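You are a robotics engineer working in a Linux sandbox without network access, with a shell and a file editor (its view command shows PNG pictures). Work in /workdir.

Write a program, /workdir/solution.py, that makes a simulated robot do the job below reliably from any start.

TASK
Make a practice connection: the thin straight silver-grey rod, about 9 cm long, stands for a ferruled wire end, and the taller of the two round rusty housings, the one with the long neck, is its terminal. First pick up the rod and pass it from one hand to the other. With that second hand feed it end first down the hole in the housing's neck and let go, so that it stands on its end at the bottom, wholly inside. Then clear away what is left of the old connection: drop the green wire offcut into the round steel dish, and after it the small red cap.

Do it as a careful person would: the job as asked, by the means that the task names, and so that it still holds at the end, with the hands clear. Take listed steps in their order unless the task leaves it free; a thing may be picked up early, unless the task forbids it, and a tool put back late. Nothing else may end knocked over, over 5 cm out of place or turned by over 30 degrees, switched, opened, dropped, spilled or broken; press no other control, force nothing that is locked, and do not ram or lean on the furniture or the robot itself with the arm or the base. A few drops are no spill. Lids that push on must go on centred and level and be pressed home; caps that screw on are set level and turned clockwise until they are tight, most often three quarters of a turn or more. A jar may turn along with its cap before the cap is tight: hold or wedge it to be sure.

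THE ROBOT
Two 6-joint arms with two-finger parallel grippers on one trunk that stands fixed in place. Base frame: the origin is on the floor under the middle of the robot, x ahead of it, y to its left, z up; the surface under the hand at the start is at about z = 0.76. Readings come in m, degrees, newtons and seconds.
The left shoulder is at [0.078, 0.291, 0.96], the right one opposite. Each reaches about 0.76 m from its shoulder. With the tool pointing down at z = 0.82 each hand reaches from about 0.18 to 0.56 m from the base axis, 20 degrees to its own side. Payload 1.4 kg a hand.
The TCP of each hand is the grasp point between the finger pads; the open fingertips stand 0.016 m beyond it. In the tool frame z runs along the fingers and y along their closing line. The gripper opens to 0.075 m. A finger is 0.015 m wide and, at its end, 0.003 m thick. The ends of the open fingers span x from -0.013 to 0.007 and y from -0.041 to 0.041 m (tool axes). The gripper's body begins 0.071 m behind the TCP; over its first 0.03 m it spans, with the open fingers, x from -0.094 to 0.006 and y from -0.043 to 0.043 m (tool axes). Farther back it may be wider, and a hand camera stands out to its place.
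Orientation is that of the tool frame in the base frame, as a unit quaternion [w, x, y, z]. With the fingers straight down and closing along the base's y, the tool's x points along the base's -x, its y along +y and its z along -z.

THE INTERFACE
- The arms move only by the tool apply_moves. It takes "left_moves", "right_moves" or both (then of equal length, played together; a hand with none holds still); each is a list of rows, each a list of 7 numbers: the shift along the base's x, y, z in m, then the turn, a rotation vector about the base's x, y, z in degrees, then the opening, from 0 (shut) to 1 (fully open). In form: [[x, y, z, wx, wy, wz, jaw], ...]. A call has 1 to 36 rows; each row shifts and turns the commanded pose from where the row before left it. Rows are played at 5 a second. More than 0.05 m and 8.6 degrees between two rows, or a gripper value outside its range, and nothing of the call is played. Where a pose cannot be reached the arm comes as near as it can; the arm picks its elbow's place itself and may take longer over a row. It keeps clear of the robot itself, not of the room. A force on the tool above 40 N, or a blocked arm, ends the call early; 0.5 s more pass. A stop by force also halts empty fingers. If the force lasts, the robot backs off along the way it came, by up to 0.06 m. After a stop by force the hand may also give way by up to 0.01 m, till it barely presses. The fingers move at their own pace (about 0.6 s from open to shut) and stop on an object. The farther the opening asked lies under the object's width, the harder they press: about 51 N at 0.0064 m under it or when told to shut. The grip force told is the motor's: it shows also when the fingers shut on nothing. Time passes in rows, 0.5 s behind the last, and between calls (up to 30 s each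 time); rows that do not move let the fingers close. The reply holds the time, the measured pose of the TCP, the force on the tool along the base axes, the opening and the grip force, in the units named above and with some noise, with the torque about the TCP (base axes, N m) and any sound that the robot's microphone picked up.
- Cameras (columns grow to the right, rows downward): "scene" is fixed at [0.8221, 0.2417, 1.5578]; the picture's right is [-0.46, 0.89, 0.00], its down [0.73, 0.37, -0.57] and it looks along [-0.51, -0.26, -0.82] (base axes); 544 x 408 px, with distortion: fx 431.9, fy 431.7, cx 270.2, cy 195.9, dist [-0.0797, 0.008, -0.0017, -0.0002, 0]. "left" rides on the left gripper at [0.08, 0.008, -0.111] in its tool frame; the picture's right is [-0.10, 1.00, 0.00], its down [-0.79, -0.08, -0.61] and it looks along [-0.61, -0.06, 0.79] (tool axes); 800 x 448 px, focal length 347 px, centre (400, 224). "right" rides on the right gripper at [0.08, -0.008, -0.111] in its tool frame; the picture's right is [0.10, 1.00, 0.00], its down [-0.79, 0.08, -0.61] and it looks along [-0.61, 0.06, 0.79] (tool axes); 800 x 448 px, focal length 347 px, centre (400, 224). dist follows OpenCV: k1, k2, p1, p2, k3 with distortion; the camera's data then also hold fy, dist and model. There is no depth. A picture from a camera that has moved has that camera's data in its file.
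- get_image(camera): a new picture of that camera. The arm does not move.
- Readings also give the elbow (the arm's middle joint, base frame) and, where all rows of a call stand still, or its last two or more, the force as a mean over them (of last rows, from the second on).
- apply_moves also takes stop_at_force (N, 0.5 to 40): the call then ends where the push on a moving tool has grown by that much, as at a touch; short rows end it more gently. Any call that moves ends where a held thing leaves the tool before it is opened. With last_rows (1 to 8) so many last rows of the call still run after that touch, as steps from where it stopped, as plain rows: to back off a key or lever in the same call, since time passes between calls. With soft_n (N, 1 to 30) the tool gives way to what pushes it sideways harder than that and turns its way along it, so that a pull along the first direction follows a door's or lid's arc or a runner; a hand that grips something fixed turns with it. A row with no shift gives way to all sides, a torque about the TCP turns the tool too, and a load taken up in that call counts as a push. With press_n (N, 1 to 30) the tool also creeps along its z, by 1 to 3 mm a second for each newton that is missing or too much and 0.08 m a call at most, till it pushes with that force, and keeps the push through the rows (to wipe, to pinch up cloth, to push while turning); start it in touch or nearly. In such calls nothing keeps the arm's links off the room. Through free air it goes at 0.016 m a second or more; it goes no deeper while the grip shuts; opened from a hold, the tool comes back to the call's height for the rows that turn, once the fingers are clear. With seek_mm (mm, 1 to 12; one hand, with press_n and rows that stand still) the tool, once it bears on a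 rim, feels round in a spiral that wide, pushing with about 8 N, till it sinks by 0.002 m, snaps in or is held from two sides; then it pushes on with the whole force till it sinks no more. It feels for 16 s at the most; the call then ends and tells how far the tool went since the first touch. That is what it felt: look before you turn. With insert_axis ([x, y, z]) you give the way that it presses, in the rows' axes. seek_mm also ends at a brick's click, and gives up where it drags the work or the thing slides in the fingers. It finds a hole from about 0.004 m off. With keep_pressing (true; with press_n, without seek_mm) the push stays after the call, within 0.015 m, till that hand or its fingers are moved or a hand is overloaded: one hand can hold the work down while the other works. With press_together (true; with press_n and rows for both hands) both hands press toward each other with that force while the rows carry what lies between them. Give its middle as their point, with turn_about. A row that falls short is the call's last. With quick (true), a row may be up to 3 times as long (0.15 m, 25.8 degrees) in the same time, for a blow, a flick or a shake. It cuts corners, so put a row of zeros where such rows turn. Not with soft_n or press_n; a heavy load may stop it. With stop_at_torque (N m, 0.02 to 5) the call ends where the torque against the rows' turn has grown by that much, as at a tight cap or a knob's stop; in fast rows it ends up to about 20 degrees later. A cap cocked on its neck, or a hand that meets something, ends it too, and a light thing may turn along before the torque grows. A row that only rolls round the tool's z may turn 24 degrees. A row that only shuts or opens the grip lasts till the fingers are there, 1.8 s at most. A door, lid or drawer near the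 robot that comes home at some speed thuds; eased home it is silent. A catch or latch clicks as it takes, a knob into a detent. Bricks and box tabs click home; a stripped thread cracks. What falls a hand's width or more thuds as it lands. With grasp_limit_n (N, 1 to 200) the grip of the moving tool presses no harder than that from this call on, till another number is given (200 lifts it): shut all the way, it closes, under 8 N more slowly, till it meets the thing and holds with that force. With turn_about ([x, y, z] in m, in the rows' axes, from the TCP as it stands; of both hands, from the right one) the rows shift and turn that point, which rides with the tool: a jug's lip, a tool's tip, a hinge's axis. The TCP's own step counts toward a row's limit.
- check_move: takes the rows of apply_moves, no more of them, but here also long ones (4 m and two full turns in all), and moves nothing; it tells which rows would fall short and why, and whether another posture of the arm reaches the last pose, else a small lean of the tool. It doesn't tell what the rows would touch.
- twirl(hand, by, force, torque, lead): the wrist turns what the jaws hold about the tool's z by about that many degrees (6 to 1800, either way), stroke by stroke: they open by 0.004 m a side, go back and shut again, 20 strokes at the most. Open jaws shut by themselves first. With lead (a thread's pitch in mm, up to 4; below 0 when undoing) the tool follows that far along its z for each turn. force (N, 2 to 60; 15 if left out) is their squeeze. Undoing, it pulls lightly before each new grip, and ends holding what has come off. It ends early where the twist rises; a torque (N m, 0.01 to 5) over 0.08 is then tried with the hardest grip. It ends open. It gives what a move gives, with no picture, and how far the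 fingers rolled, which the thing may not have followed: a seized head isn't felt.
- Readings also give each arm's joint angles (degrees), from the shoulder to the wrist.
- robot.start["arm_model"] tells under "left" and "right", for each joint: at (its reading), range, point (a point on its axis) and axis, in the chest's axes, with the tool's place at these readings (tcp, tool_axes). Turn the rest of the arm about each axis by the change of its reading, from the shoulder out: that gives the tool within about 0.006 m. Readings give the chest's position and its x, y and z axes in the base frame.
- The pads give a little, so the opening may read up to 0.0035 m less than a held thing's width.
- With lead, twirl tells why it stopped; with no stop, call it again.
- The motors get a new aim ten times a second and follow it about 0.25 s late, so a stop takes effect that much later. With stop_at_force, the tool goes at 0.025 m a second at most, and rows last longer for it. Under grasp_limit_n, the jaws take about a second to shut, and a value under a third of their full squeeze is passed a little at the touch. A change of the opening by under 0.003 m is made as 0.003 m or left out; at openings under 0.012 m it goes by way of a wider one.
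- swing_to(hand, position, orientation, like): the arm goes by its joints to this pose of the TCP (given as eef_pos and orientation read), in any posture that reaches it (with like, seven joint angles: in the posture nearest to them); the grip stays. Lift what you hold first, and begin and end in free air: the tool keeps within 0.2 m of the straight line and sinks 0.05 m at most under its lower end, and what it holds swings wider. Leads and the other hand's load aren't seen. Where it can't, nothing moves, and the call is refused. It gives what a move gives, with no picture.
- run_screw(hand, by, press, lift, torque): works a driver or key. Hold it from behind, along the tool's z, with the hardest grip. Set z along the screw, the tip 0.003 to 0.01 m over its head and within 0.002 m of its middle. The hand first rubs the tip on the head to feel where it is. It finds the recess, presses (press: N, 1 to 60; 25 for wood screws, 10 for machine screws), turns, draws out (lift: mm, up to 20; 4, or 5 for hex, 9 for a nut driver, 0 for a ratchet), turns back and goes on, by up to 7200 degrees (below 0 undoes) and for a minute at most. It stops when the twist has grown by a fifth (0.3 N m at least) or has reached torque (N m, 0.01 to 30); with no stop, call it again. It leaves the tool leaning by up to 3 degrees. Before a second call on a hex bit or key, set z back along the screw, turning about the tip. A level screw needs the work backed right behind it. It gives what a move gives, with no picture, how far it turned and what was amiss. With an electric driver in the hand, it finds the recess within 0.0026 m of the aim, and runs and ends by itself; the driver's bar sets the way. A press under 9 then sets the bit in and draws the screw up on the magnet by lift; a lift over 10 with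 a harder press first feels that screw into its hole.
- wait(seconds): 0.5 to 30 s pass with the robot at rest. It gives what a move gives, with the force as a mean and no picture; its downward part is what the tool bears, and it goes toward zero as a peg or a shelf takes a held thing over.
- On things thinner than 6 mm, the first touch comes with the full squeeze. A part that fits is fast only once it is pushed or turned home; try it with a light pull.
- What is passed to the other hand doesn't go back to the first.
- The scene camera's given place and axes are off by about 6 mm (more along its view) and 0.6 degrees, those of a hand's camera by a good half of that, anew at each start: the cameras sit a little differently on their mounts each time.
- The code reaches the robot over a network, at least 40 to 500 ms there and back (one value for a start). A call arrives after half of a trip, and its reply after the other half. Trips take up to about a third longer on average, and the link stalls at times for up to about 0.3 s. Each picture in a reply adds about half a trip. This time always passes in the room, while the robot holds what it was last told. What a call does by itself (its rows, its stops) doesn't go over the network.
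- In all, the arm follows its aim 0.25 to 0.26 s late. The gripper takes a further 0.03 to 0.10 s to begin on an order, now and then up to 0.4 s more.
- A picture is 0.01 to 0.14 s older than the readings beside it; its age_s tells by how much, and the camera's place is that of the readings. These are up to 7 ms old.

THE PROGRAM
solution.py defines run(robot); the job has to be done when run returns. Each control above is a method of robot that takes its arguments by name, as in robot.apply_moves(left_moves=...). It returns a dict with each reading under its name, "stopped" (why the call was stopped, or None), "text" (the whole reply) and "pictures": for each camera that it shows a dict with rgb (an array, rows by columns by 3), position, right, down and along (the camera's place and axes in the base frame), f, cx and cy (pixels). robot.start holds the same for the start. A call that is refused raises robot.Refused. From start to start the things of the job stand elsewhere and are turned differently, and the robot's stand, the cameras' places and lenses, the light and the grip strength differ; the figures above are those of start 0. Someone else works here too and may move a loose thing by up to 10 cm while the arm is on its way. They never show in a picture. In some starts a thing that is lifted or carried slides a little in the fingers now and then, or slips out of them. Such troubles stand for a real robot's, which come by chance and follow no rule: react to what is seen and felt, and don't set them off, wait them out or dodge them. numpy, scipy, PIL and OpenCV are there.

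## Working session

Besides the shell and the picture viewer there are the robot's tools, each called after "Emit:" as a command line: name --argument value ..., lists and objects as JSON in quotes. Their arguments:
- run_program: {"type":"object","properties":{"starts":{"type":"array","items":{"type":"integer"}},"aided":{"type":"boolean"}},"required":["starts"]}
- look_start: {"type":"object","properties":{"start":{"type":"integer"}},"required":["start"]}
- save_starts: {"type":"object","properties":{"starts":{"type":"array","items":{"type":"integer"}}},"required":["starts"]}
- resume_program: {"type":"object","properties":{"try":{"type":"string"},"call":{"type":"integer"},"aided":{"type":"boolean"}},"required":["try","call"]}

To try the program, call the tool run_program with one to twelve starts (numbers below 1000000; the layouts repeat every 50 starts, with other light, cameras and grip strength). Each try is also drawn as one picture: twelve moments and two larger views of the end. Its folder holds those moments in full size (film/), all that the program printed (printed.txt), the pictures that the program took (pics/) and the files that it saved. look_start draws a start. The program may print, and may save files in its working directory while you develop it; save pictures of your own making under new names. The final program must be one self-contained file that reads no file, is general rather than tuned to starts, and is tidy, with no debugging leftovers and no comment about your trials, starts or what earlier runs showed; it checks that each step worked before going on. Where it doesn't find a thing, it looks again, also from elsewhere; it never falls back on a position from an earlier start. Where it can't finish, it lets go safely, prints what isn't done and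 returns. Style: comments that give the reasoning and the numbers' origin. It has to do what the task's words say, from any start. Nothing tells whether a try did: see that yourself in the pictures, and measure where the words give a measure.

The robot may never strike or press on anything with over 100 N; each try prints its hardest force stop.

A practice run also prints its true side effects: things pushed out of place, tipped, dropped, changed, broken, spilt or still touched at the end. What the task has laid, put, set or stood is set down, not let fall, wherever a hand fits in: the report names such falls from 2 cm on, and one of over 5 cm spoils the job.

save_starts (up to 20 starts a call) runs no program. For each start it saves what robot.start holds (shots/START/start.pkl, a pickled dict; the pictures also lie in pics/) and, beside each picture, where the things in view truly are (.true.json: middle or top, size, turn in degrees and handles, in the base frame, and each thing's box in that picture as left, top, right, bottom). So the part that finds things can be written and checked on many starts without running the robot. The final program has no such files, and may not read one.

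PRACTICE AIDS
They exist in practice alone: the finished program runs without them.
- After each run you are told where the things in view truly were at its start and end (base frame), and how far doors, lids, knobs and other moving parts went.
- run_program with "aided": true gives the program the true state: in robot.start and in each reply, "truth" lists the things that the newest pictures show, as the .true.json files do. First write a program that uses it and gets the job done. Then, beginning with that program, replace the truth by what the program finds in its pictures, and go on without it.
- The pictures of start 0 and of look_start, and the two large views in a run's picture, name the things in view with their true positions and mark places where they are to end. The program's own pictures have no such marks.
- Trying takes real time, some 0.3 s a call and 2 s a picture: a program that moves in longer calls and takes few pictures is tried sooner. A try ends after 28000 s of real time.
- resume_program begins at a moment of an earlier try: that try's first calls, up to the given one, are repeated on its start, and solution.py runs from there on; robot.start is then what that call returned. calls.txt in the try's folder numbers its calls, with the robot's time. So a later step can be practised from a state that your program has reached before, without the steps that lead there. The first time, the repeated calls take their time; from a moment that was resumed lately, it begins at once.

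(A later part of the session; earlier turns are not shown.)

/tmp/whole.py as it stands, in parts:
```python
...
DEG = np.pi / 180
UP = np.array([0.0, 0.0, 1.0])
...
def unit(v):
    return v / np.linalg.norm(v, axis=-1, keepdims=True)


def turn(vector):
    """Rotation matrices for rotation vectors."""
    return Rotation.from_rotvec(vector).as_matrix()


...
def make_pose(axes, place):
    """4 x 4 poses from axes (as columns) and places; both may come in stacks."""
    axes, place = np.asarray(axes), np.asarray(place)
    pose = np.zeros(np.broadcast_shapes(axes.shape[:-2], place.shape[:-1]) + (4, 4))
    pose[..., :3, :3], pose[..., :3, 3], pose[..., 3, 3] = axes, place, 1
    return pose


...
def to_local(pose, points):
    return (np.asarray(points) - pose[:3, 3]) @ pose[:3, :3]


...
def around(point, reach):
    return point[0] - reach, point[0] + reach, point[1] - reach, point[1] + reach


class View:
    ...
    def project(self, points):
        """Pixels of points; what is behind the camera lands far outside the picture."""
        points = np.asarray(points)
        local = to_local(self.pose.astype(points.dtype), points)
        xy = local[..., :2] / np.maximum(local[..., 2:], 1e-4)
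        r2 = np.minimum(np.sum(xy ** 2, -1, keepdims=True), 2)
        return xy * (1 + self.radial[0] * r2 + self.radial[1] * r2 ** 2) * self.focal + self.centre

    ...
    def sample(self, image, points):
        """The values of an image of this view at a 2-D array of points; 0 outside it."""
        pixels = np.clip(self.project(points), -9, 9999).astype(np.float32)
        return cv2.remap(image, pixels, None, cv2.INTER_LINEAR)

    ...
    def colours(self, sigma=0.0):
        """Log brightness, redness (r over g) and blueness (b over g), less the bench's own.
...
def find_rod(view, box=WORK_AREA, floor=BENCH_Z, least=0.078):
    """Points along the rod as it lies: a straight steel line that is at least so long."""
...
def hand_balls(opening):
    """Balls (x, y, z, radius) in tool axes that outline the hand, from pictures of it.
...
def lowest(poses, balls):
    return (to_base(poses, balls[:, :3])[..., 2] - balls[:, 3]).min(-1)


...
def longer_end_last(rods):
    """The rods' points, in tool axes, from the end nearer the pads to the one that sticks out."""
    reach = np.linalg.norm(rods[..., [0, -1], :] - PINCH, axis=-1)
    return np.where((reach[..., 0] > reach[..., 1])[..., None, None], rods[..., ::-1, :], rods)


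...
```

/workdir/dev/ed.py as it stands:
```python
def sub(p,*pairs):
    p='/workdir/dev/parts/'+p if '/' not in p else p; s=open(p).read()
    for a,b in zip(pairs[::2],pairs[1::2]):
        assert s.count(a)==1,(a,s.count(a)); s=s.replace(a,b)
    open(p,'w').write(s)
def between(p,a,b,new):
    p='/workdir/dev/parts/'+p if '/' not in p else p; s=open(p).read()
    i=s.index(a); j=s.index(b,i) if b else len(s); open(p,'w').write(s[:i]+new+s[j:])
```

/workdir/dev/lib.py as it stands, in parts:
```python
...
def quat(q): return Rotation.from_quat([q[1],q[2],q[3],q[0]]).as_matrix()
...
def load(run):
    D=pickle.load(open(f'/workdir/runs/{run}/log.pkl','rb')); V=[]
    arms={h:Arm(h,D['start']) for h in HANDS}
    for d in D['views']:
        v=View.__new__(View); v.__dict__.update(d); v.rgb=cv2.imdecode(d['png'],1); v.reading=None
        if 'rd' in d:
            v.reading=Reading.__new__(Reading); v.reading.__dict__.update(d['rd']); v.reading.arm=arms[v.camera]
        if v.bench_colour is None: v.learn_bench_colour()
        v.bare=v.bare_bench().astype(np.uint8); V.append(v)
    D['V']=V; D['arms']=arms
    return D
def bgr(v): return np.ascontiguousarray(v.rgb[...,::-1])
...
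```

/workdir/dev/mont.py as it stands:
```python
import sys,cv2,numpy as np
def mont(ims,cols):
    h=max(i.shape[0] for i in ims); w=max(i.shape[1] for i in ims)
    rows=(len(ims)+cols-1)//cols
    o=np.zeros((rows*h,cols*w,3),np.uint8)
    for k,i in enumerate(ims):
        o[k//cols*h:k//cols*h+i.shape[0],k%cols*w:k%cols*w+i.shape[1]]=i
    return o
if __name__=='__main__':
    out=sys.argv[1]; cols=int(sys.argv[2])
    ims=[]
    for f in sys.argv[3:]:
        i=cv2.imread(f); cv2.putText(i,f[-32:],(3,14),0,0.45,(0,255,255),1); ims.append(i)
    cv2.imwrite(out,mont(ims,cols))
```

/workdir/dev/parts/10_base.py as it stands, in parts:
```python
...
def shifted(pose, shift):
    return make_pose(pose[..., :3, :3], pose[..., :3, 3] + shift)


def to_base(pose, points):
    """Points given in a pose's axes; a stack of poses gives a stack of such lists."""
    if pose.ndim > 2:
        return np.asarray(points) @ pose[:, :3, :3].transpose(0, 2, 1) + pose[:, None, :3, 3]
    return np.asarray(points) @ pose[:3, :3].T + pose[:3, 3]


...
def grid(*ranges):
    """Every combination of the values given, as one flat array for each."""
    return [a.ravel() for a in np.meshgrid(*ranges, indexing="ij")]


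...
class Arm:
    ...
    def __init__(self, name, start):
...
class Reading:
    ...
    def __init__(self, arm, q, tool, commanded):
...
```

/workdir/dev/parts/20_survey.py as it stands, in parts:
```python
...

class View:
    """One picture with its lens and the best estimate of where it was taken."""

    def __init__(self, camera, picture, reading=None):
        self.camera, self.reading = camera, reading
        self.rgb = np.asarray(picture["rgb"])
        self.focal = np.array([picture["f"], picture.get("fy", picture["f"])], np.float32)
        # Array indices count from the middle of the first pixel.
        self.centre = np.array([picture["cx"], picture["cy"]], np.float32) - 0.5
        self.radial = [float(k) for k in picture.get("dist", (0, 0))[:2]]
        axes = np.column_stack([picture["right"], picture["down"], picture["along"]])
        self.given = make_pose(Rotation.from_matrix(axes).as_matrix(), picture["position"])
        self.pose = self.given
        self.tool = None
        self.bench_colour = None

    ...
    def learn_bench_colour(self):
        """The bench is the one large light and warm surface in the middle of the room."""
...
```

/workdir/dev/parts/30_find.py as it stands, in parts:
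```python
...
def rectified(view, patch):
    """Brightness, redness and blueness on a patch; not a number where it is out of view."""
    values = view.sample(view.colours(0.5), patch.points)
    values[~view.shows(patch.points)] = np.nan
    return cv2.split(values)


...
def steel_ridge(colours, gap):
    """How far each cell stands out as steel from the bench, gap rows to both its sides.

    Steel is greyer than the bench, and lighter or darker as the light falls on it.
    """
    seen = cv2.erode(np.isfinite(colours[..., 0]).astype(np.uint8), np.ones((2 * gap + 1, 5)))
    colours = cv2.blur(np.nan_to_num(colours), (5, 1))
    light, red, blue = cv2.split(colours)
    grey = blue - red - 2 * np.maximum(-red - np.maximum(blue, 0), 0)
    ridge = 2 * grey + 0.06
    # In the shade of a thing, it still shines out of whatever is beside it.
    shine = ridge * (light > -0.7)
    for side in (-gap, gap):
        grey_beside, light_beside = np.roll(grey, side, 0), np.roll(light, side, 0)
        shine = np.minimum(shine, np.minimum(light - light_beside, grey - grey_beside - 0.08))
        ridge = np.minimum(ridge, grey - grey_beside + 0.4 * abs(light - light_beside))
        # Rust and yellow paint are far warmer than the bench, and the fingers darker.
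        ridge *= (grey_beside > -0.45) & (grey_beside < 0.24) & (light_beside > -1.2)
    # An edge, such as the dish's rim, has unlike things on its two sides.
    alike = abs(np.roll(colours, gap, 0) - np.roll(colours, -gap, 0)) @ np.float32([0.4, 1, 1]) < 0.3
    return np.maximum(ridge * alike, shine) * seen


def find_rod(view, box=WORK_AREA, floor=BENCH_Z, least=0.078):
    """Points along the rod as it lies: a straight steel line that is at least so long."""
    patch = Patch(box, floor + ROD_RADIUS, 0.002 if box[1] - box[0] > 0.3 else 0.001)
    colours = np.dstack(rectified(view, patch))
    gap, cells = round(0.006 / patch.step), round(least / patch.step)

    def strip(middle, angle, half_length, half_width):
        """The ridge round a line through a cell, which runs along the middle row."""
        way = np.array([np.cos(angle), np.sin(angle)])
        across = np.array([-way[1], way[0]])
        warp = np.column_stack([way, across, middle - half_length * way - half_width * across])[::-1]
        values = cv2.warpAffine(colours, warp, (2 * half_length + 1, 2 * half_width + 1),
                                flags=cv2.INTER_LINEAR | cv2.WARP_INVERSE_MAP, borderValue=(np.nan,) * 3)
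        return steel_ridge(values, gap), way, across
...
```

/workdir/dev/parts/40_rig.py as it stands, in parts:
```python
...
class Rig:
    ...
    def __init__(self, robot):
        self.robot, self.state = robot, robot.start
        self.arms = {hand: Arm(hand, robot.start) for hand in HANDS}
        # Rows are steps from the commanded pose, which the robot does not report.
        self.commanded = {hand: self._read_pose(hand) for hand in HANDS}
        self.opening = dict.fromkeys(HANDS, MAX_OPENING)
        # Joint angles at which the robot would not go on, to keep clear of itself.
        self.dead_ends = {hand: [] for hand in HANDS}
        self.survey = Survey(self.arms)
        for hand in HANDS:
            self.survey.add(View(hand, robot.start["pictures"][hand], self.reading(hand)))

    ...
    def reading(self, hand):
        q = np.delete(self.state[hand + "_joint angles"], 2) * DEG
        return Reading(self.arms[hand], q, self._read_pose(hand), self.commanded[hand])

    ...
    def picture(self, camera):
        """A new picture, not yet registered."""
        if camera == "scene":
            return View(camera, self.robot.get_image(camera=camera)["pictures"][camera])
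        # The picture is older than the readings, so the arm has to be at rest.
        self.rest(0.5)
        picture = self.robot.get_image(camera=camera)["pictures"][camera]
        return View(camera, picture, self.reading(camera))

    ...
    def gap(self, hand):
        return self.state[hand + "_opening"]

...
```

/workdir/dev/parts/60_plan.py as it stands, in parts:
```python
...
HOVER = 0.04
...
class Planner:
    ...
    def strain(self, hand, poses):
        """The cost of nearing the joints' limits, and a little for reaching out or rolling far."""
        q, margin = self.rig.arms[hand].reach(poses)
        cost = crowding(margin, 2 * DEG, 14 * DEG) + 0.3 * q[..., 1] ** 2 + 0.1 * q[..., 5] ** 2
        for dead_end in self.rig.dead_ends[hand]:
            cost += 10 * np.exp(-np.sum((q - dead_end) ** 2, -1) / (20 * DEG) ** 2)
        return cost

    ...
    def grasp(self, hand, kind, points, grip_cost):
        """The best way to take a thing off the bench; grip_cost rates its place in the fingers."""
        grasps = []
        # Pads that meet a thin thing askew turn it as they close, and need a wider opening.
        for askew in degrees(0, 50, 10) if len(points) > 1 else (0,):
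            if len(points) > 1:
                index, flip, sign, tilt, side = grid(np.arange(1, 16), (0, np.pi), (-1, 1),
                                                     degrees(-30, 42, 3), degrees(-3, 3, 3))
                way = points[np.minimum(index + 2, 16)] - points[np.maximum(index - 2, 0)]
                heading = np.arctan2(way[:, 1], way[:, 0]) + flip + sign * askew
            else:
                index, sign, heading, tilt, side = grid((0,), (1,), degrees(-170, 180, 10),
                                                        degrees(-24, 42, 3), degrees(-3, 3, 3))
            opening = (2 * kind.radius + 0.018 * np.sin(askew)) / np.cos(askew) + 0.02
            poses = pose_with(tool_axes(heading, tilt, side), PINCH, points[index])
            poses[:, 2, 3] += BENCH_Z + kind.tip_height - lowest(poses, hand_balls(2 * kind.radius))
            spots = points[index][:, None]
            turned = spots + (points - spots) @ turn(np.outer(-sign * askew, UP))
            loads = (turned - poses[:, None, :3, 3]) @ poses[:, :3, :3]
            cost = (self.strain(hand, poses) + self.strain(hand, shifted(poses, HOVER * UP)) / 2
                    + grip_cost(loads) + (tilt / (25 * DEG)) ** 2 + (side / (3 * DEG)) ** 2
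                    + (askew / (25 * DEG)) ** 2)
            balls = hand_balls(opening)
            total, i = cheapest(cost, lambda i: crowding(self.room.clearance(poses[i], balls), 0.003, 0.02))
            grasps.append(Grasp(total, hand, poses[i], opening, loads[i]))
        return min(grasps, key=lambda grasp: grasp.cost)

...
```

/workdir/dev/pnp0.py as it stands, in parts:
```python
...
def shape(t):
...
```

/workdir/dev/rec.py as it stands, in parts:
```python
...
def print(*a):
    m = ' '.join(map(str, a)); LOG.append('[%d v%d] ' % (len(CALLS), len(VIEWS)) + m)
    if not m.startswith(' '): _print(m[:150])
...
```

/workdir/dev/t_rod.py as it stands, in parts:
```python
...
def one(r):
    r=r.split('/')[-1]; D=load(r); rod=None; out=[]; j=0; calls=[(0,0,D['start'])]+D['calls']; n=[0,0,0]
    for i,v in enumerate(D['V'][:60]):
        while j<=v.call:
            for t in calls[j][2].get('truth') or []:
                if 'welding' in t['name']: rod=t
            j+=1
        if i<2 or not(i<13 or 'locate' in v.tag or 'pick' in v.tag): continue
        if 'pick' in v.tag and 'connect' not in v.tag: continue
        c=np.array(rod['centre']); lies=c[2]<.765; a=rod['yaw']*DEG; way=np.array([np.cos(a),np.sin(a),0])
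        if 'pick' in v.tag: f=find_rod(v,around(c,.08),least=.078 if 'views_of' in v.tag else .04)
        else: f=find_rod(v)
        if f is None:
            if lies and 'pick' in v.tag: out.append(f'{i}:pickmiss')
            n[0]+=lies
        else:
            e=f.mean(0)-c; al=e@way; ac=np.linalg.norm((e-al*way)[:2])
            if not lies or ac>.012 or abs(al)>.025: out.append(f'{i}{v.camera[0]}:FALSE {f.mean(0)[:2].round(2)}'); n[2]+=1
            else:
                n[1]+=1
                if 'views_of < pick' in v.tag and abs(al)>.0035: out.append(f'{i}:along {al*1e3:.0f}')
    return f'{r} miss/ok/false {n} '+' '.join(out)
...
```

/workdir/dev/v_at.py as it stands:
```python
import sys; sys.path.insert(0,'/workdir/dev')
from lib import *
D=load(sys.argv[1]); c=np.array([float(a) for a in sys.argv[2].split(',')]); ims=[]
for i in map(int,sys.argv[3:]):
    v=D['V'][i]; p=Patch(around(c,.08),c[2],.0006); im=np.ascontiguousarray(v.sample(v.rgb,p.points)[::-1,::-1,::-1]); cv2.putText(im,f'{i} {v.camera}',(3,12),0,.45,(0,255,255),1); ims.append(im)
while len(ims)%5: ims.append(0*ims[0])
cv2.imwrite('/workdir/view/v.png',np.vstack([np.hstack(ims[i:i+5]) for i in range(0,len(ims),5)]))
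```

View /workdir/view/v.png

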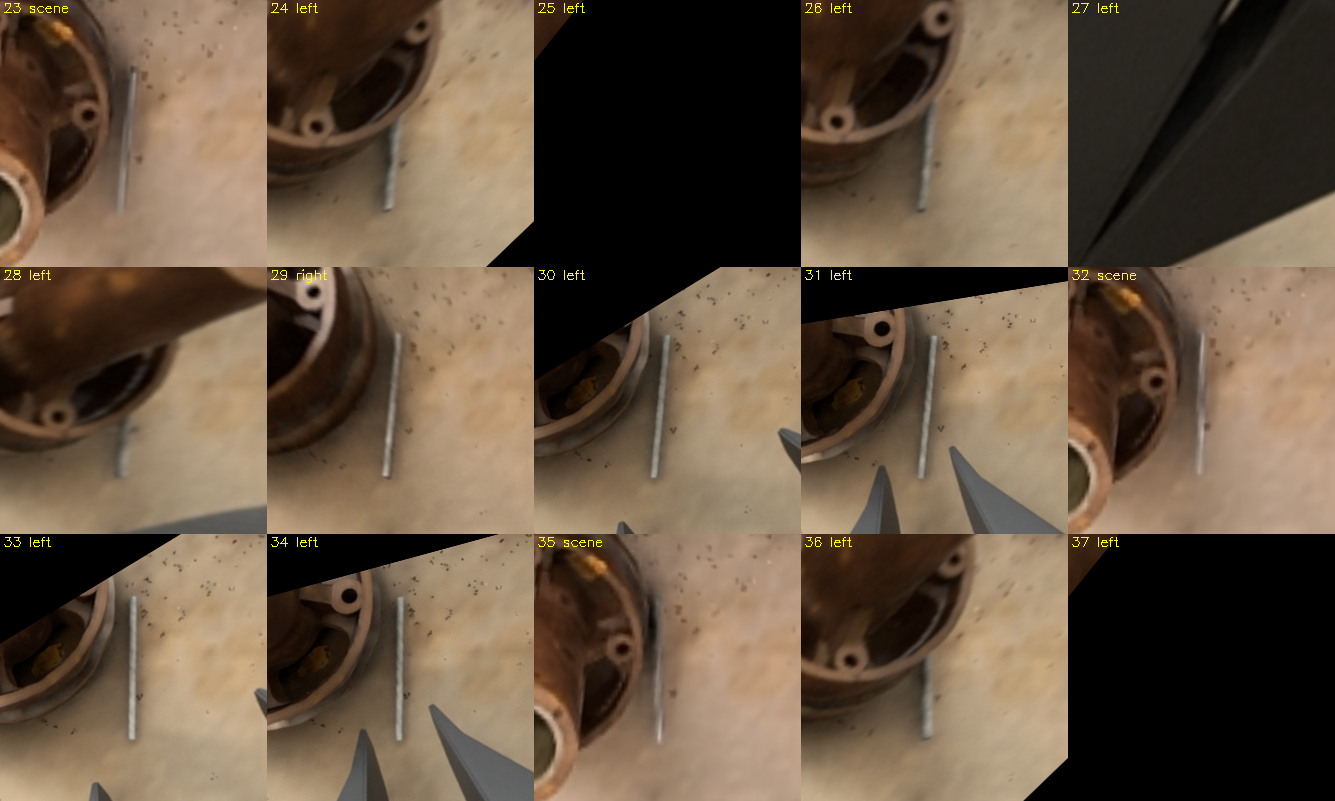

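```bash
cd /workdir/dev && cat > t_picks.py <<'E'
from lib import *
for r in sys.argv[1:]:
    r=r.split('/')[-1]; D=pickle.load(open(f'/workdir/runs/{r}/log.pkl','rb')); C=D['calls']
    for v in D['views']:
        if not v['tag'].startswith('pick < ') or 'connect' not in v['tag']: continue
        h=v['camera']; c=v['call']
        g=next((i for i in range(c,min(c+9,len(C))) if C[i][1].get('grasp_limit_n')==200 and C[i][1][h+'_moves'][0][6]==0),None)
        if g is None: continue
        rd=lambda o: make_pose(quat(o[h+'_orientation']),o[h+'_eef_pos'])
        fix=np.linalg.inv(v['rd']['tool'])@v['tool']
        rod=[t for cc in [(0,0,D['start'])]+C[:c] for t in cc[2].get('truth') or [] if 'welding' in t['name']][-1]
        T0,T1=rd(C[g-1][2])@fix,rd(C[g][2])@fix
        e=Rotation.from_matrix(T0[:3,:3]@turn([0,np.pi,0])).as_euler('ZXY')/DEG
        if abs(e[2])<12: continue
        a=rod['yaw']*DEG; ends=np.array(rod['centre'])+np.outer([-.0425,.0425],[np.cos(a),np.sin(a),0]); L=longer_end_last(to_local(T0,ends))
        b=hand_balls(C[g-1][2][h+'_opening'])
        print(r[-11:],g,h[0],f"t{-e[2]:.0f} s{e[1]:.0f} ask{(e[0]-rod['yaw']+90)%180-90:.0f} z0 {1e3*(lowest(T0,b)-.76):.1f} z1 {1e3*(lowest(T1,hand_balls(.003))-.76):.1f} F",C[g-1][2][h+'_ft_force'],'gap',C[g][2][h+'_opening'],C[g+1][2][h+'_opening'],'root',(L[0]*1e3).round(1),'mv',((T1-T0)[:3,3]*1e3).round(1))
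E
python3 t_picks.py ../runs/013_* ../runs/014_*
```

```text
013_start30 120 r t-31 s-0 ask50 z0 0.0 z1 3.9 F [-3.0, -1.5, 5.1] gap 0.0 0.0 root [-4.8 -6.7 12.8] mv [3.6 3.9 3.7]
013_start30 139 r t-31 s-1 ask31 z0 -0.7 z1 2.1 F [-4.8, -2.0, 5.0] gap 0.0027 0.0027 root [-4.9 -1.1 12.1] mv [4.6 2.1 2.5]
013_start35 107 l t-31 s-0 ask-11 z0 0.8 z1 1.1 F [-5.5, 4.0, 5.4] gap 0.0029 0.0023 root [-15.    4.7   7.7] mv [ 0.2 -0.5  0.3]
014_start23 115 l t21 s-0 ask20 z0 -1.9 z1 -1.8 F [4.6, -4.1, 5.6] gap 0.0 0.0 root [29.3  9.2  2.8] mv [ 2. -3.  0.]
014_start23 132 l t21 s-0 ask10 z0 -1.8 z1 -1.9 F [0.4, -1.0, 4.5] gap 0.0035 0.0035 root [31.   3.   2.3] mv [-1.8  0.2 -0.1]
014_start23 152 l t-32 s0 ask0 z0 1.2 z1 1.7 F [-3.3, 0.7, 8.5] gap 0.0032 0.0032 root [-8.   2.4 12.1] mv [1.8 0.2 0.4]
014_start31 171 r t-24 s-0 ask-5 z0 0.7 z1 0.4 F [-4.6, -2.4, 6.0] gap 0.0027 0.0027 root [ 115.1  -24.2 -114.9] mv [ 2.9  0.9 -0.2]
014_start34 109 l t-32 s0 ask1 z0 1.1 z1 1.0 F [-0.8, 1.1, 6.1] gap 0.0027 0.0027 root [-16.7  -2.2   6.6] mv [ 1.5  0.1 -0.1]
014_start38 127 l t-24 s-0 ask-74 z0 -0.2 z1 4.1 F [-5.7, 6.2, 7.0] gap 0.0 0.0 root [  11.1   14.8 -138.9] mv [ 7.  -5.2  4.2]
014_start38 144 l t-25 s2 ask19 z0 0.8 z1 0.5 F [1.0, -3.7, 3.9] gap 0.0 0.0 root [-11.1  -4.   11.6] mv [ 2.8 -2.5 -0.9]
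```

```bash
cd /workdir/dev && sed -i 's/        if abs(e\[2\])<12: continue/        if abs(e[2])<12 and abs((e[0]-rod["yaw"]+90)%180-90)<8: continue/' t_picks.py && python3 t_picks.py ../runs/009_* ../runs/010_* ../runs/011_* ../runs/013_* ../runs/014_* | cut -c1-150; grep -h "did not come" ../runs/*/trace.txt | sed 's/.*Setback//' | sort | uniq -c; cat t_repick.py; cut -c1-180 ../runs/014_start23/trace.txt | sed -n 10,24p
```

```text
010_start5 52 r t26 s-5 ask-15 z0 -0.7 z1 -0.8 F [5.0, 1.0, 5.2] gap 0.0027 0.0027 root [32.4 -8.8  2.7] mv [-6.8  1.5 -1.3]
010_start6 52 l t-0 s0 ask-15 z0 -0.9 z1 -1.1 F [3.0, -4.5, 5.6] gap 0.0029 0.0029 root [-29.    5.7  12.6] mv [-0.3  0.2 -0.2]
011_start5 48 r t30 s1 ask-20 z0 -1.0 z1 1.0 F [-0.1, -0.2, 4.8] gap 0.0025 0.0025 root [ 27.8 -13.1   0.3] mv [4.  1.8 1.8]
011_start6 50 l t-7 s0 ask-10 z0 -0.6 z1 -0.4 F [-0.4, 2.5, 2.8] gap 0.0029 0.0029 root [-26.2   1.5  10.3] mv [-0.5  1.5  0.1]
013_start30 120 r t-31 s-0 ask50 z0 0.0 z1 3.9 F [-3.0, -1.5, 5.1] gap 0.0 0.0 root [-4.8 -6.7 12.8] mv [3.6 3.9 3.7]
013_start30 139 r t-31 s-1 ask31 z0 -0.7 z1 2.1 F [-4.8, -2.0, 5.0] gap 0.0027 0.0027 root [-4.9 -1.1 12.1] mv [4.6 2.1 2.5]
013_start35 107 l t-31 s-0 ask-11 z0 0.8 z1 1.1 F [-5.5, 4.0, 5.4] gap 0.0029 0.0023 root [-15.    4.7   7.7] mv [ 0.2 -0.5  0.3]
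014_start23 115 l t21 s-0 ask20 z0 -1.9 z1 -1.8 F [4.6, -4.1, 5.6] gap 0.0 0.0 root [29.3  9.2  2.8] mv [ 2. -3.  0.]
014_start23 132 l t21 s-0 ask10 z0 -1.8 z1 -1.9 F [0.4, -1.0, 4.5] gap 0.0035 0.0035 root [31.   3.   2.3] mv [-1.8  0.2 -0.1]
014_start23 152 l t-32 s0 ask0 z0 1.2 z1 1.7 F [-3.3, 0.7, 8.5] gap 0.0032 0.0032 root [-8.   2.4 12.1] mv [1.8 0.2 0.4]
014_start31 171 r t-24 s-0 ask-5 z0 0.7 z1 0.4 F [-4.6, -2.4, 6.0] gap 0.0027 0.0027 root [ 115.1  -24.2 -114.9] mv [ 2.9  0.9 -0.2]
014_start34 109 l t-32 s0 ask1 z0 1.1 z1 1.0 F [-0.8, 1.1, 6.1] gap 0.0027 0.0027 root [-16.7  -2.2   6.6] mv [ 1.5  0.1 -0.1]
014_start38 127 l t-24 s-0 ask-74 z0 -0.2 z1 4.1 F [-5.7, 6.2, 7.0] gap 0.0 0.0 root [  11.1   14.8 -138.9] mv [ 7.  -5.2  4.2]
014_start38 144 l t-25 s2 ask19 z0 0.8 z1 0.5 F [1.0, -3.7, 3.9] gap 0.0 0.0 root [-11.1  -4.   11.6] mv [ 2.8 -2.5 -0.9]
      1 : the green wire did not come up with the hand.
      4 : the rod did not come up with the hand.
from fake import *
from multiprocessing import Pool
def one(k):
    rng=np.random.default_rng(k); s=k%40; rig,R,P,rod,wire=fake(s); h='left' if k%4 else 'right'; side=rig.arms[h].side
    for _ in range(100):
        c=np.array([rng.uniform(.29,.56),rng.uniform(-.15,.15),BENCH_Z+.002]); a=rng.uniform(0,np.pi)
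        pts=c+np.outer(np.linspace(-.5,.5,17)*ROD_LENGTH,[np.cos(a),np.sin(a),0])
        if R.distance(pts).min()>.004: break
    o=f"{k}{h[0]} c{c[:2].round(2)} a{a/DEG:.0f} near {R.distance(pts).min():.3f} "
    for n in range(3):
        g=P.grasp(h,ROD,pts,cost_for_feeding)
        if not np.isfinite(g.cost): return o+'NONE'
        load=longer_end_last(g.load); w=load[-1]-load[0]; ci,ab,dp=P.insertion(h,load)
        if np.isfinite(ci): return o+f"{g.cost:.1f} o{g.opening*1e3:.0f} ang {np.arctan2(w[0],w[2])/DEG:.0f} out {np.linalg.norm(load[-1]-PINCH)*1e3:.0f} ins {ci:.1f} fall {to_base(dp,load[-1])[2]-BENCH_Z:.3f}"
        P.load[h]=as_balls(load,ROD_RADIUS)
        places = np.column_stack(grid(np.arange(0.36, 0.49, 0.03), side * np.arange(-0.1, 0.36, 0.04), [BENCH_Z + 0.002]))
        places = places[np.argsort(-R.distance(places))[:8]]
        cl,pose=P.lowering(h,places,DEG*np.array([-90,-70,70,90]),.018,()); pts=to_base(pose,load); o+=f"-> down {cl:.1f} {pts[8].round(2)} "; pts[:,2]=BENCH_Z+.002; P.load[h]=np.zeros((0,4))
    return o+'LOOP'
with Pool(2) as p:
    for l in p.map(one,range(int(sys.argv[1]))): print(l)
[78 t145 v22] inspect: right root [-31.9   0.   14.7] tip [53.   0.  11.7] gap 0.0028 err [ 4.2  2.6 -0.4]
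[78 t145 v22] taking: 0.6 p[ 0.377 -0.098  0.834] h-169 s28 t-36 m17
[84 t157 v23] grip: left to 0.000 f200: gap 0.0032 force 52.0 z 0.0516
[87 t164 v23] hand_over: root [-4.6  0.   2.9] tip [44.2  0.  72.4] gap 0.0032
[91 v23] Setback: INJECTED slip of second at [ 0.463 -0.047  0.885].
[115 t215 v29] settle: left miss [ 1.  -0.2 -6.4] F [4.6, -4.1, 5.6]
[116 t216 v29] grip: left to 0.000 f200: gap 0.0 force 40.1 z -0.0019
[117 v29] Setback: the rod did not come up with the hand.
[131 t246 v32] settle: left miss [-1.3  1.5 -7.1] F [9.9, -8.8, -1.0]
[132 t248 v32] settle: left miss [-0.1  0.6 -6.2] F [0.4, -1.0, 4.5]
[133 t249 v32] grip: left to 0.000 f200: gap 0.0035 force 52.3 z -0.0018
[134 t251 v32] pick: rod left p[ 0.432 -0.102  0.818] h-106 s-0 t21 m9 root [32.5 -0.   3.6] tip [-48.7   0.   34.7] gap 0.0035
[134 t251 v32] lowering: 1.6 p[0.385 0.313 0.78 ] h-70 s0 t20 m44
[137 t259 v32] settle: left miss [-2.6  1.3 -0.2] F [-4.9, -0.1, 1.1]
[139 v32] Setback: the rod sat badly for feeding.
```

```bash
cd /workdir/dev && python3 v_at.py 014_start38 0.526,-0.077,0.762 41 42 43 44 45 79 80 81 92 93; python3 - <<'E'
from lib import *
np.set_printoptions(precision=2)
D=load('014_start38')
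for i in (41,43,44,45,75,76,77,78,79,80,81):
    v=D['V'][i]; f=find_rod(v); g=find_rod(v,around([.526,-.08],.08),least=.04); print(i,v.camera,v.tag[:20],v.call,*[None if a is None else a[[0,-1],:2].ravel().round(3).tolist() for a in (f,g)])
a=np.array([.482,-.077,.762]); way=unit(np.array([1,.035,0])); ac=np.cross(UP,way)
for i in (41,43):
    v=D['V'][i]; C=v.colours(.5)
    s=np.arange(0,.096,.008); o=np.arange(-.003,.0031,.0005)
    P=(a+s[:,None,None]*way+o[None,:,None]*ac).astype(np.float32); val=v.sample(C,P); j=(val[...,2]-val[...,1]).argmax(1); mid=P[np.arange(len(s)),j]
    for off in (-.006,0,.006):
        w=v.sample(C,(mid+off*ac)[None].astype(np.float32))[0]; print(i,off,'L',w[:,0],'G',w[:,2]-w[:,1])
E
```

```text
41 right views_of_bench < loc 168 None [0.484, -0.075, 0.532, -0.074]
43 right views_of_bench < loc 174 None [0.484, -0.075, 0.534, -0.074]
44 right views_of_bench < loc 177 None [0.484, -0.075, 0.538, -0.074]
45 right views_of_bench < loc 180 None [0.484, -0.074, 0.541, -0.074]
75 right views_of_bench < loc 280 None [0.484, -0.074, 0.532, -0.074]
76 right views_of_bench < loc 283 None [0.486, -0.075, 0.542, -0.074]
77 right views_of_bench < loc 286 None [0.485, -0.075, 0.535, -0.074]
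78 right views_of_bench < loc 289 [0.481, 0.309, 0.559, 0.355] None
79 left views_of < pick < g  294 None None
80 left views_of < pick < g  297 [0.634, 0.172, 0.584, 0.249] None
81 left views_of < pick < g  300 None None
41 -0.006 L [-0.18 -0.34 -0.4  -0.45 -0.51 -0.55 -0.52 -0.48 -0.39 -0.49 -0.36 -0.28] G [ 0.01 -0.01 -0.03 -0.05 -0.06 -0.1  -0.07 -0.1  -0.04 -0.06 -0.01  0.  ]
41 0 L [-0.34  0.02  0.06  0.02 -0.09 -0.27 -0.24 -0.36 -0.37 -0.43 -0.38 -0.43] G [0.02 0.26 0.24 0.25 0.24 0.22 0.25 0.22 0.22 0.22 0.22 0.11]
41 0.006 L [-0.33 -0.48 -0.55 -0.71 -0.72 -0.96 -1.23 -1.38 -1.6  -1.45 -1.4  -1.27] G [-0.04 -0.07 -0.07 -0.05 -0.07 -0.15 -0.1  -0.08 -0.11 -0.14 -0.1  -0.15]
43 -0.006 L [-0.24 -0.38 -0.45 -0.52 -0.53 -0.56 -0.56 -0.55 -0.45 -0.51 -0.42 -0.33] G [ 0.02 -0.   -0.01 -0.01 -0.06 -0.1  -0.09 -0.09 -0.07 -0.05 -0.01  0.  ]
43 0 L [-0.42 -0.   -0.06 -0.09 -0.15 -0.33 -0.34 -0.32 -0.47 -0.39 -0.49 -0.44] G [0.   0.26 0.25 0.27 0.24 0.23 0.23 0.25 0.22 0.25 0.23 0.12]
43 0.006 L [-0.43 -0.55 -0.66 -0.73 -0.86 -1.01 -1.18 -1.3  -1.39 -1.45 -1.34 -1.05] G [-0.03 -0.05 -0.06 -0.07 -0.07 -0.12 -0.08 -0.04 -0.02 -0.16 -0.14 -0.1 ]
```

View /workdir/view/v.png

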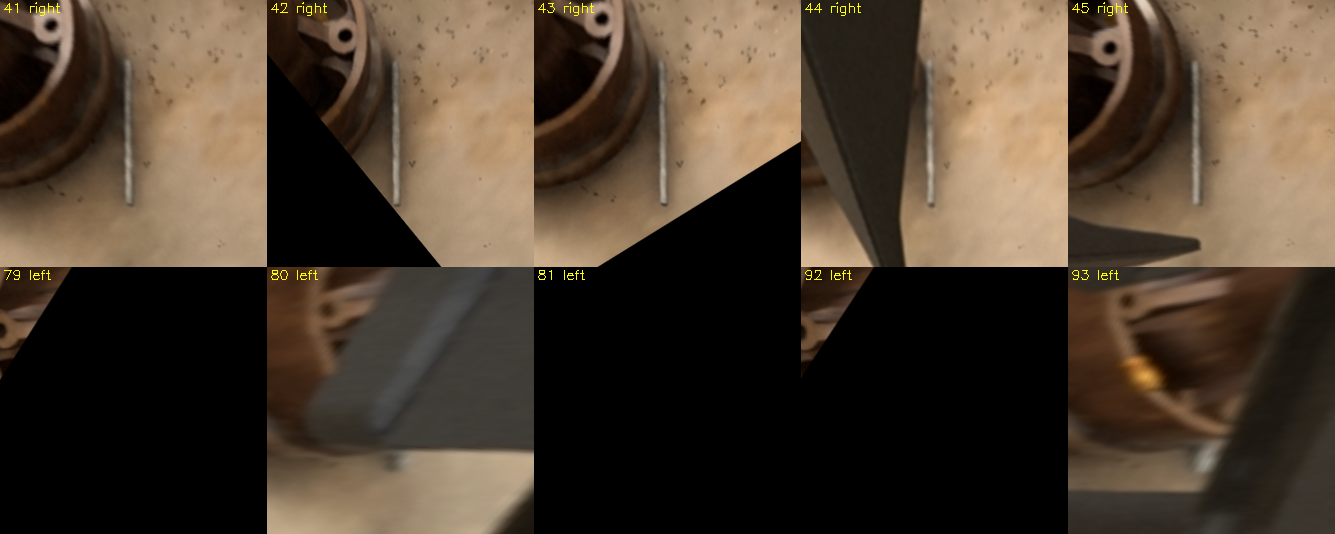

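```bash
cd /workdir/dev && python3 - <<'E'
from lib import *
D=load('014_start38'); ims=[]
for i in (78,80):
    v=D['V'][i]; f=find_rod(v); im=bgr(v).copy()
    for p in v.project(f)[[0,-1]]: cv2.circle(im,tuple(p.round().astype(int)),6,(0,255,0),1)
    ims.append(im)
cv2.imwrite('/workdir/view/v.png',np.hstack(ims))
E
```

```text
(no output)
```

View /workdir/view/v.png

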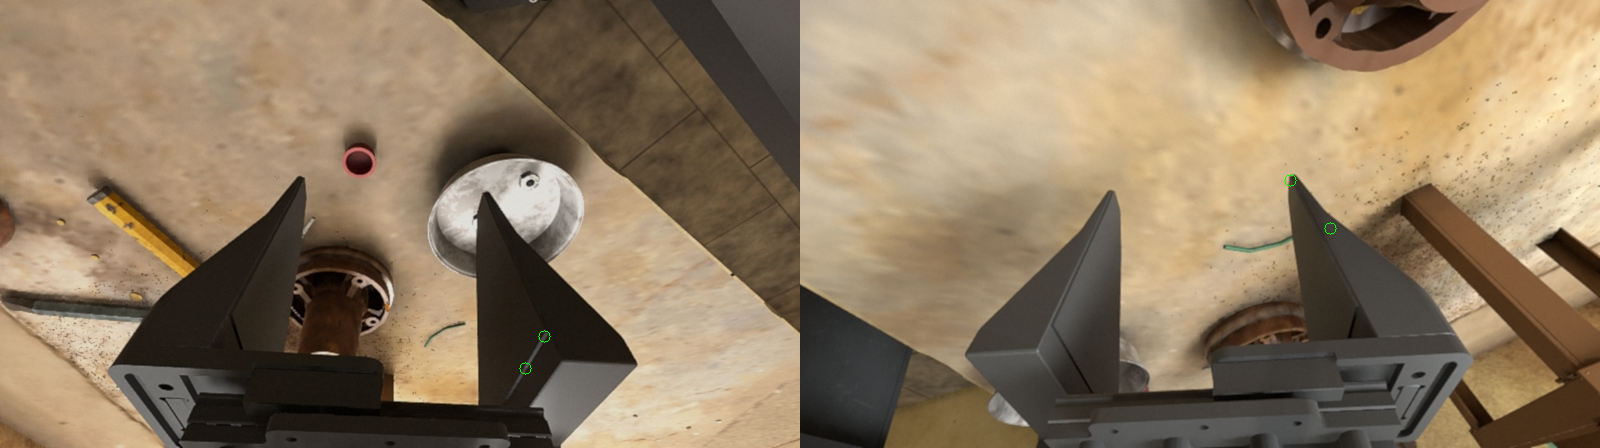

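```bash
cd /workdir/dev && python3 - <<'E'
from ed import *
sub('30_find.py','''    # In the shade of a thing, it still shines out of whatever is beside it.
''','''    # In the shade of a thing it is still grey, and hardly darker than what is beside it.
''','np.minimum(light - light_beside, grey - grey_beside - 0.08)','np.minimum(light - light_beside + 0.2, grey - grey_beside - 0.1)',
'''def find_rod(view,''','''def own_hand(view):
    """1 where a hand's camera sees its own fingers or body, whose edges shine like steel."""
    mask = np.zeros(view.rgb.shape[:2], np.uint8)
    if view.gap is not None:
        # A finger's corners: x, distance from its pad, z.
        finger = np.array([[x, y, z] for back, thickness, z in ((-0.005, 0.004, 0.016), (-0.094, 0.027, -0.06))
                           for x in (0.008, back) for y in (0, thickness)]) + [0, view.gap / 2, 0]
        body = np.column_stack(grid([0.008], (-0.07, 0.07), (-0.058, -0.1)))
        for corners in (finger, finger * [1, -1, 1], body):
            pixels = view.project(to_base(view.tool, corners)).round().astype(np.int32)
            cv2.fillConvexPoly(mask, cv2.convexHull(pixels), 1)
    return mask


def find_rod(view,''','''    colours = np.dstack(rectified(view, patch))
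''','''    colours = np.dstack(rectified(view, patch))
    colours[view.sample(own_hand(view), patch.points) > 0] = np.nan
''')
sub('10_base.py','''    def __init__(self, camera, picture, reading=None):
        self.camera, self.reading = camera, reading''','''    def __init__(self, camera, picture, reading=None, gap=None):
        # A hand's picture comes with its arm's reading and its jaws' opening.
        self.camera, self.reading, self.gap = camera, reading, gap''') if 'class View' in open('parts/10_base.py').read() else sub('20_survey.py','''    def __init__(self, camera, picture, reading=None):
        self.camera, self.reading = camera, reading''','''    def __init__(self, camera, picture, reading=None, gap=None):
        # A hand's picture comes with its arm's reading and its jaws' opening.
        self.camera, self.reading, self.gap = camera, reading, gap''')
sub('40_rig.py','View(hand, robot.start["pictures"][hand], self.reading(hand))','View(hand, robot.start["pictures"][hand], self.reading(hand), self.gap(hand))',
'View(camera, picture, self.reading(camera))','View(camera, picture, self.reading(camera), self.gap(camera))')
sub('60_plan.py','''            cost = (self.strain(hand, poses) + self.strain(hand, shifted(poses, HOVER * UP)) / 2
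                    + grip_cost(loads) + (tilt / (25 * DEG)) ** 2 + (side / (3 * DEG)) ** 2
                    + (askew / (25 * DEG)) ** 2)
''','''            # The edge of a tilted finger is a ramp, and rides over a thing that it meets askew.
            cost = (self.strain(hand, poses) + self.strain(hand, shifted(poses, HOVER * UP)) / 2
                    + grip_cost(loads) + (tilt / (25 * DEG)) ** 2 + (side / (3 * DEG)) ** 2
                    + (askew / (25 * DEG)) ** 2 * (1 + (tilt / (7 * DEG)) ** 2))
''')
sub('/workdir/dev/lib.py',"        if v.bench_colour is None: v.learn_bench_colour()\n","""        if 'gap' not in d: v.gap=None if v.camera=='scene' else next((c[2] for c in D['calls'][:v.call][::-1] if 'left_opening' in c[2]),D['start'])[v.camera+'_opening']
        if v.bench_colour is None: v.learn_bench_colour()
""")
E
python3 - <<'E'
from lib import *
D=load('014_start38'); ims=[]
for i in (78,80,31,15):
    v=D['V'][i]; f=find_rod(v); im=bgr(v).copy(); print(v.gap,f is None)
    cv2.drawContours(im,cv2.findContours(own_hand(v),cv2.RETR_LIST,cv2.CHAIN_APPROX_SIMPLE)[0],-1,(0,255,0),1)
    ims.append(im)
cv2.imwrite('/workdir/view/v.png',np.vstack([np.hstack(ims[:2]),np.hstack(ims[2:])]))
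for i in (35,41,43,44,45):
    v=D['V'][i]; f=find_rod(v); g=find_rod(v,around([.526,-.08],.08),least=.04); print(i,v.camera,v.tag[:20],v.call,*[None if a is None else a[[0,-1],:2].ravel().round(3).tolist() for a in (f,g)])
E
```

```text
0.0744 True
0.075 True
0.0308 False
0.024 False
35 scene views_of_bench < loc 149 None [0.481, -0.076, 0.528, -0.074]
41 right views_of_bench < loc 168 None [0.484, -0.075, 0.543, -0.074]
43 right views_of_bench < loc 174 None [0.484, -0.075, 0.538, -0.074]
44 right views_of_bench < loc 177 None None
45 right views_of_bench < loc 180 None [0.483, -0.074, 0.532, -0.074]
```

View /workdir/view/v.png

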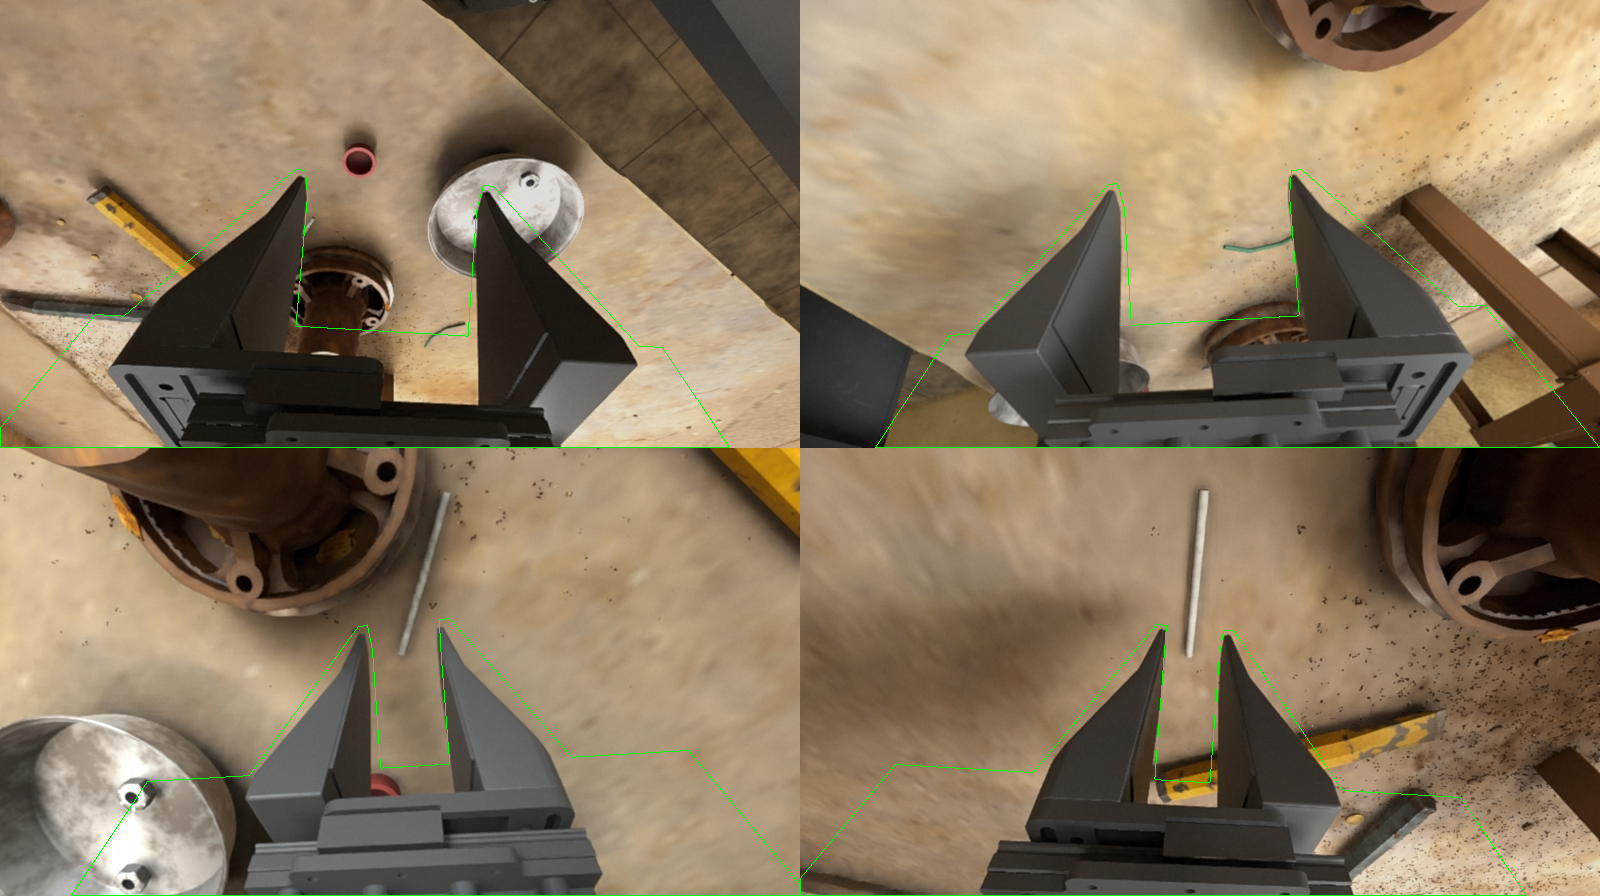

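```bash
cd /workdir/dev && python3 - <<'E'
from ed import *
sub('30_find.py','np.minimum(light - light_beside + 0.2, grey - grey_beside - 0.1)','np.minimum(light - light_beside + 0.3, 2 * (grey - grey_beside - 0.1))')
sub('/workdir/dev/t_rod.py',"D['V'][:60]","D['V'][:96]","n[0]+=lies","n[0]+=int(lies)")
E
python3 - <<'E'
from lib import *
D=load('014_start38')
for i in (35,41,43,44,45):
    v=D['V'][i]; f=find_rod(v); g=find_rod(v,around([.526,-.08],.08),least=.04); print(i,v.camera,v.tag[:20],v.call,*[None if a is None else a[[0,-1],:2].ravel().round(3).tolist() for a in (f,g)])
E
timeout 570 python3 t_rod.py ../runs/014_* ../runs/013_* ../runs/011_* | sed 's/np.float64//g' | cut -c1-200
```

```text
35 scene views_of_bench < loc 149 None [0.48, -0.075, 0.567, -0.075]
41 right views_of_bench < loc 168 [0.483, -0.075, 0.565, -0.074] [0.485, -0.074, 0.567, -0.074]
43 right views_of_bench < loc 174 [0.483, -0.075, 0.563, -0.074] [0.483, -0.075, 0.568, -0.074]
44 right views_of_bench < loc 177 None None
45 right views_of_bench < loc 180 [0.483, -0.074, 0.565, -0.074] [0.484, -0.074, 0.567, -0.074]
014_start21 miss/ok/false [7, 10, 0] 17:along 4
014_start22 miss/ok/false [6, 8, 0] 
014_start23 miss/ok/false [10, 19, 0] 14:along 6 17:along 5 27:along 4 30:along 4 33:along 4
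014_start24 miss/ok/false [7, 10, 0] 
014_start25 miss/ok/false [3, 14, 0] 
014_start26 miss/ok/false [5, 9, 0] 
014_start31 miss/ok/false [15, 11, 2] 26:along -6 35s:FALSE [ 0.53 -0.07] 38r:FALSE [ 0.53 -0.04]
014_start34 miss/ok/false [6, 14, 0] 
014_start38 miss/ok/false [39, 29, 3] 23s:FALSE [ 0.52 -0.08] 29r:FALSE [ 0.52 -0.08] 31l:FALSE [ 0.5  -0.07] 79:pickmiss 80:pickmiss 81:pickmiss 92:pickmiss 93:pickmiss 94:pickmiss
014_start39 miss/ok/false [4, 10, 0] 
013_start30 miss/ok/false [8, 16, 0] 18:along -7 29:along -5
013_start31 miss/ok/false [15, 11, 0] 26:along -4
013_start32 miss/ok/false [5, 9, 0] 
013_start33 miss/ok/false [15, 12, 0] 26:along 6 27:along 6
013_start34 miss/ok/false [65, 29, 0] 38:pickmiss 39:pickmiss 40:pickmiss
013_start35 miss/ok/false [6, 14, 0] 
013_start36 miss/ok/false [5, 12, 0] 
013_start37 miss/ok/false [8, 9, 0] 17:along -4
011_start10 miss/ok/false [6, 8, 0] 
011_start11 miss/ok/false [6, 8, 0] 
011_start12 miss/ok/false [6, 8, 0] 
011_start14 miss/ok/false [7, 7, 0] 
011_start15 miss/ok/false [6, 8, 0] 
011_start16 miss/ok/false [8, 6, 0] 
011_start18 miss/ok/false [6, 8, 0] 
011_start4 miss/ok/false [7, 7, 0] 
011_start5 miss/ok/false [6, 8, 0] 
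011_start6 miss/ok/false [8, 6, 0] 
011_start7 miss/ok/false [5, 9, 0] 
011_start8 miss/ok/false [7, 7, 0] 
```

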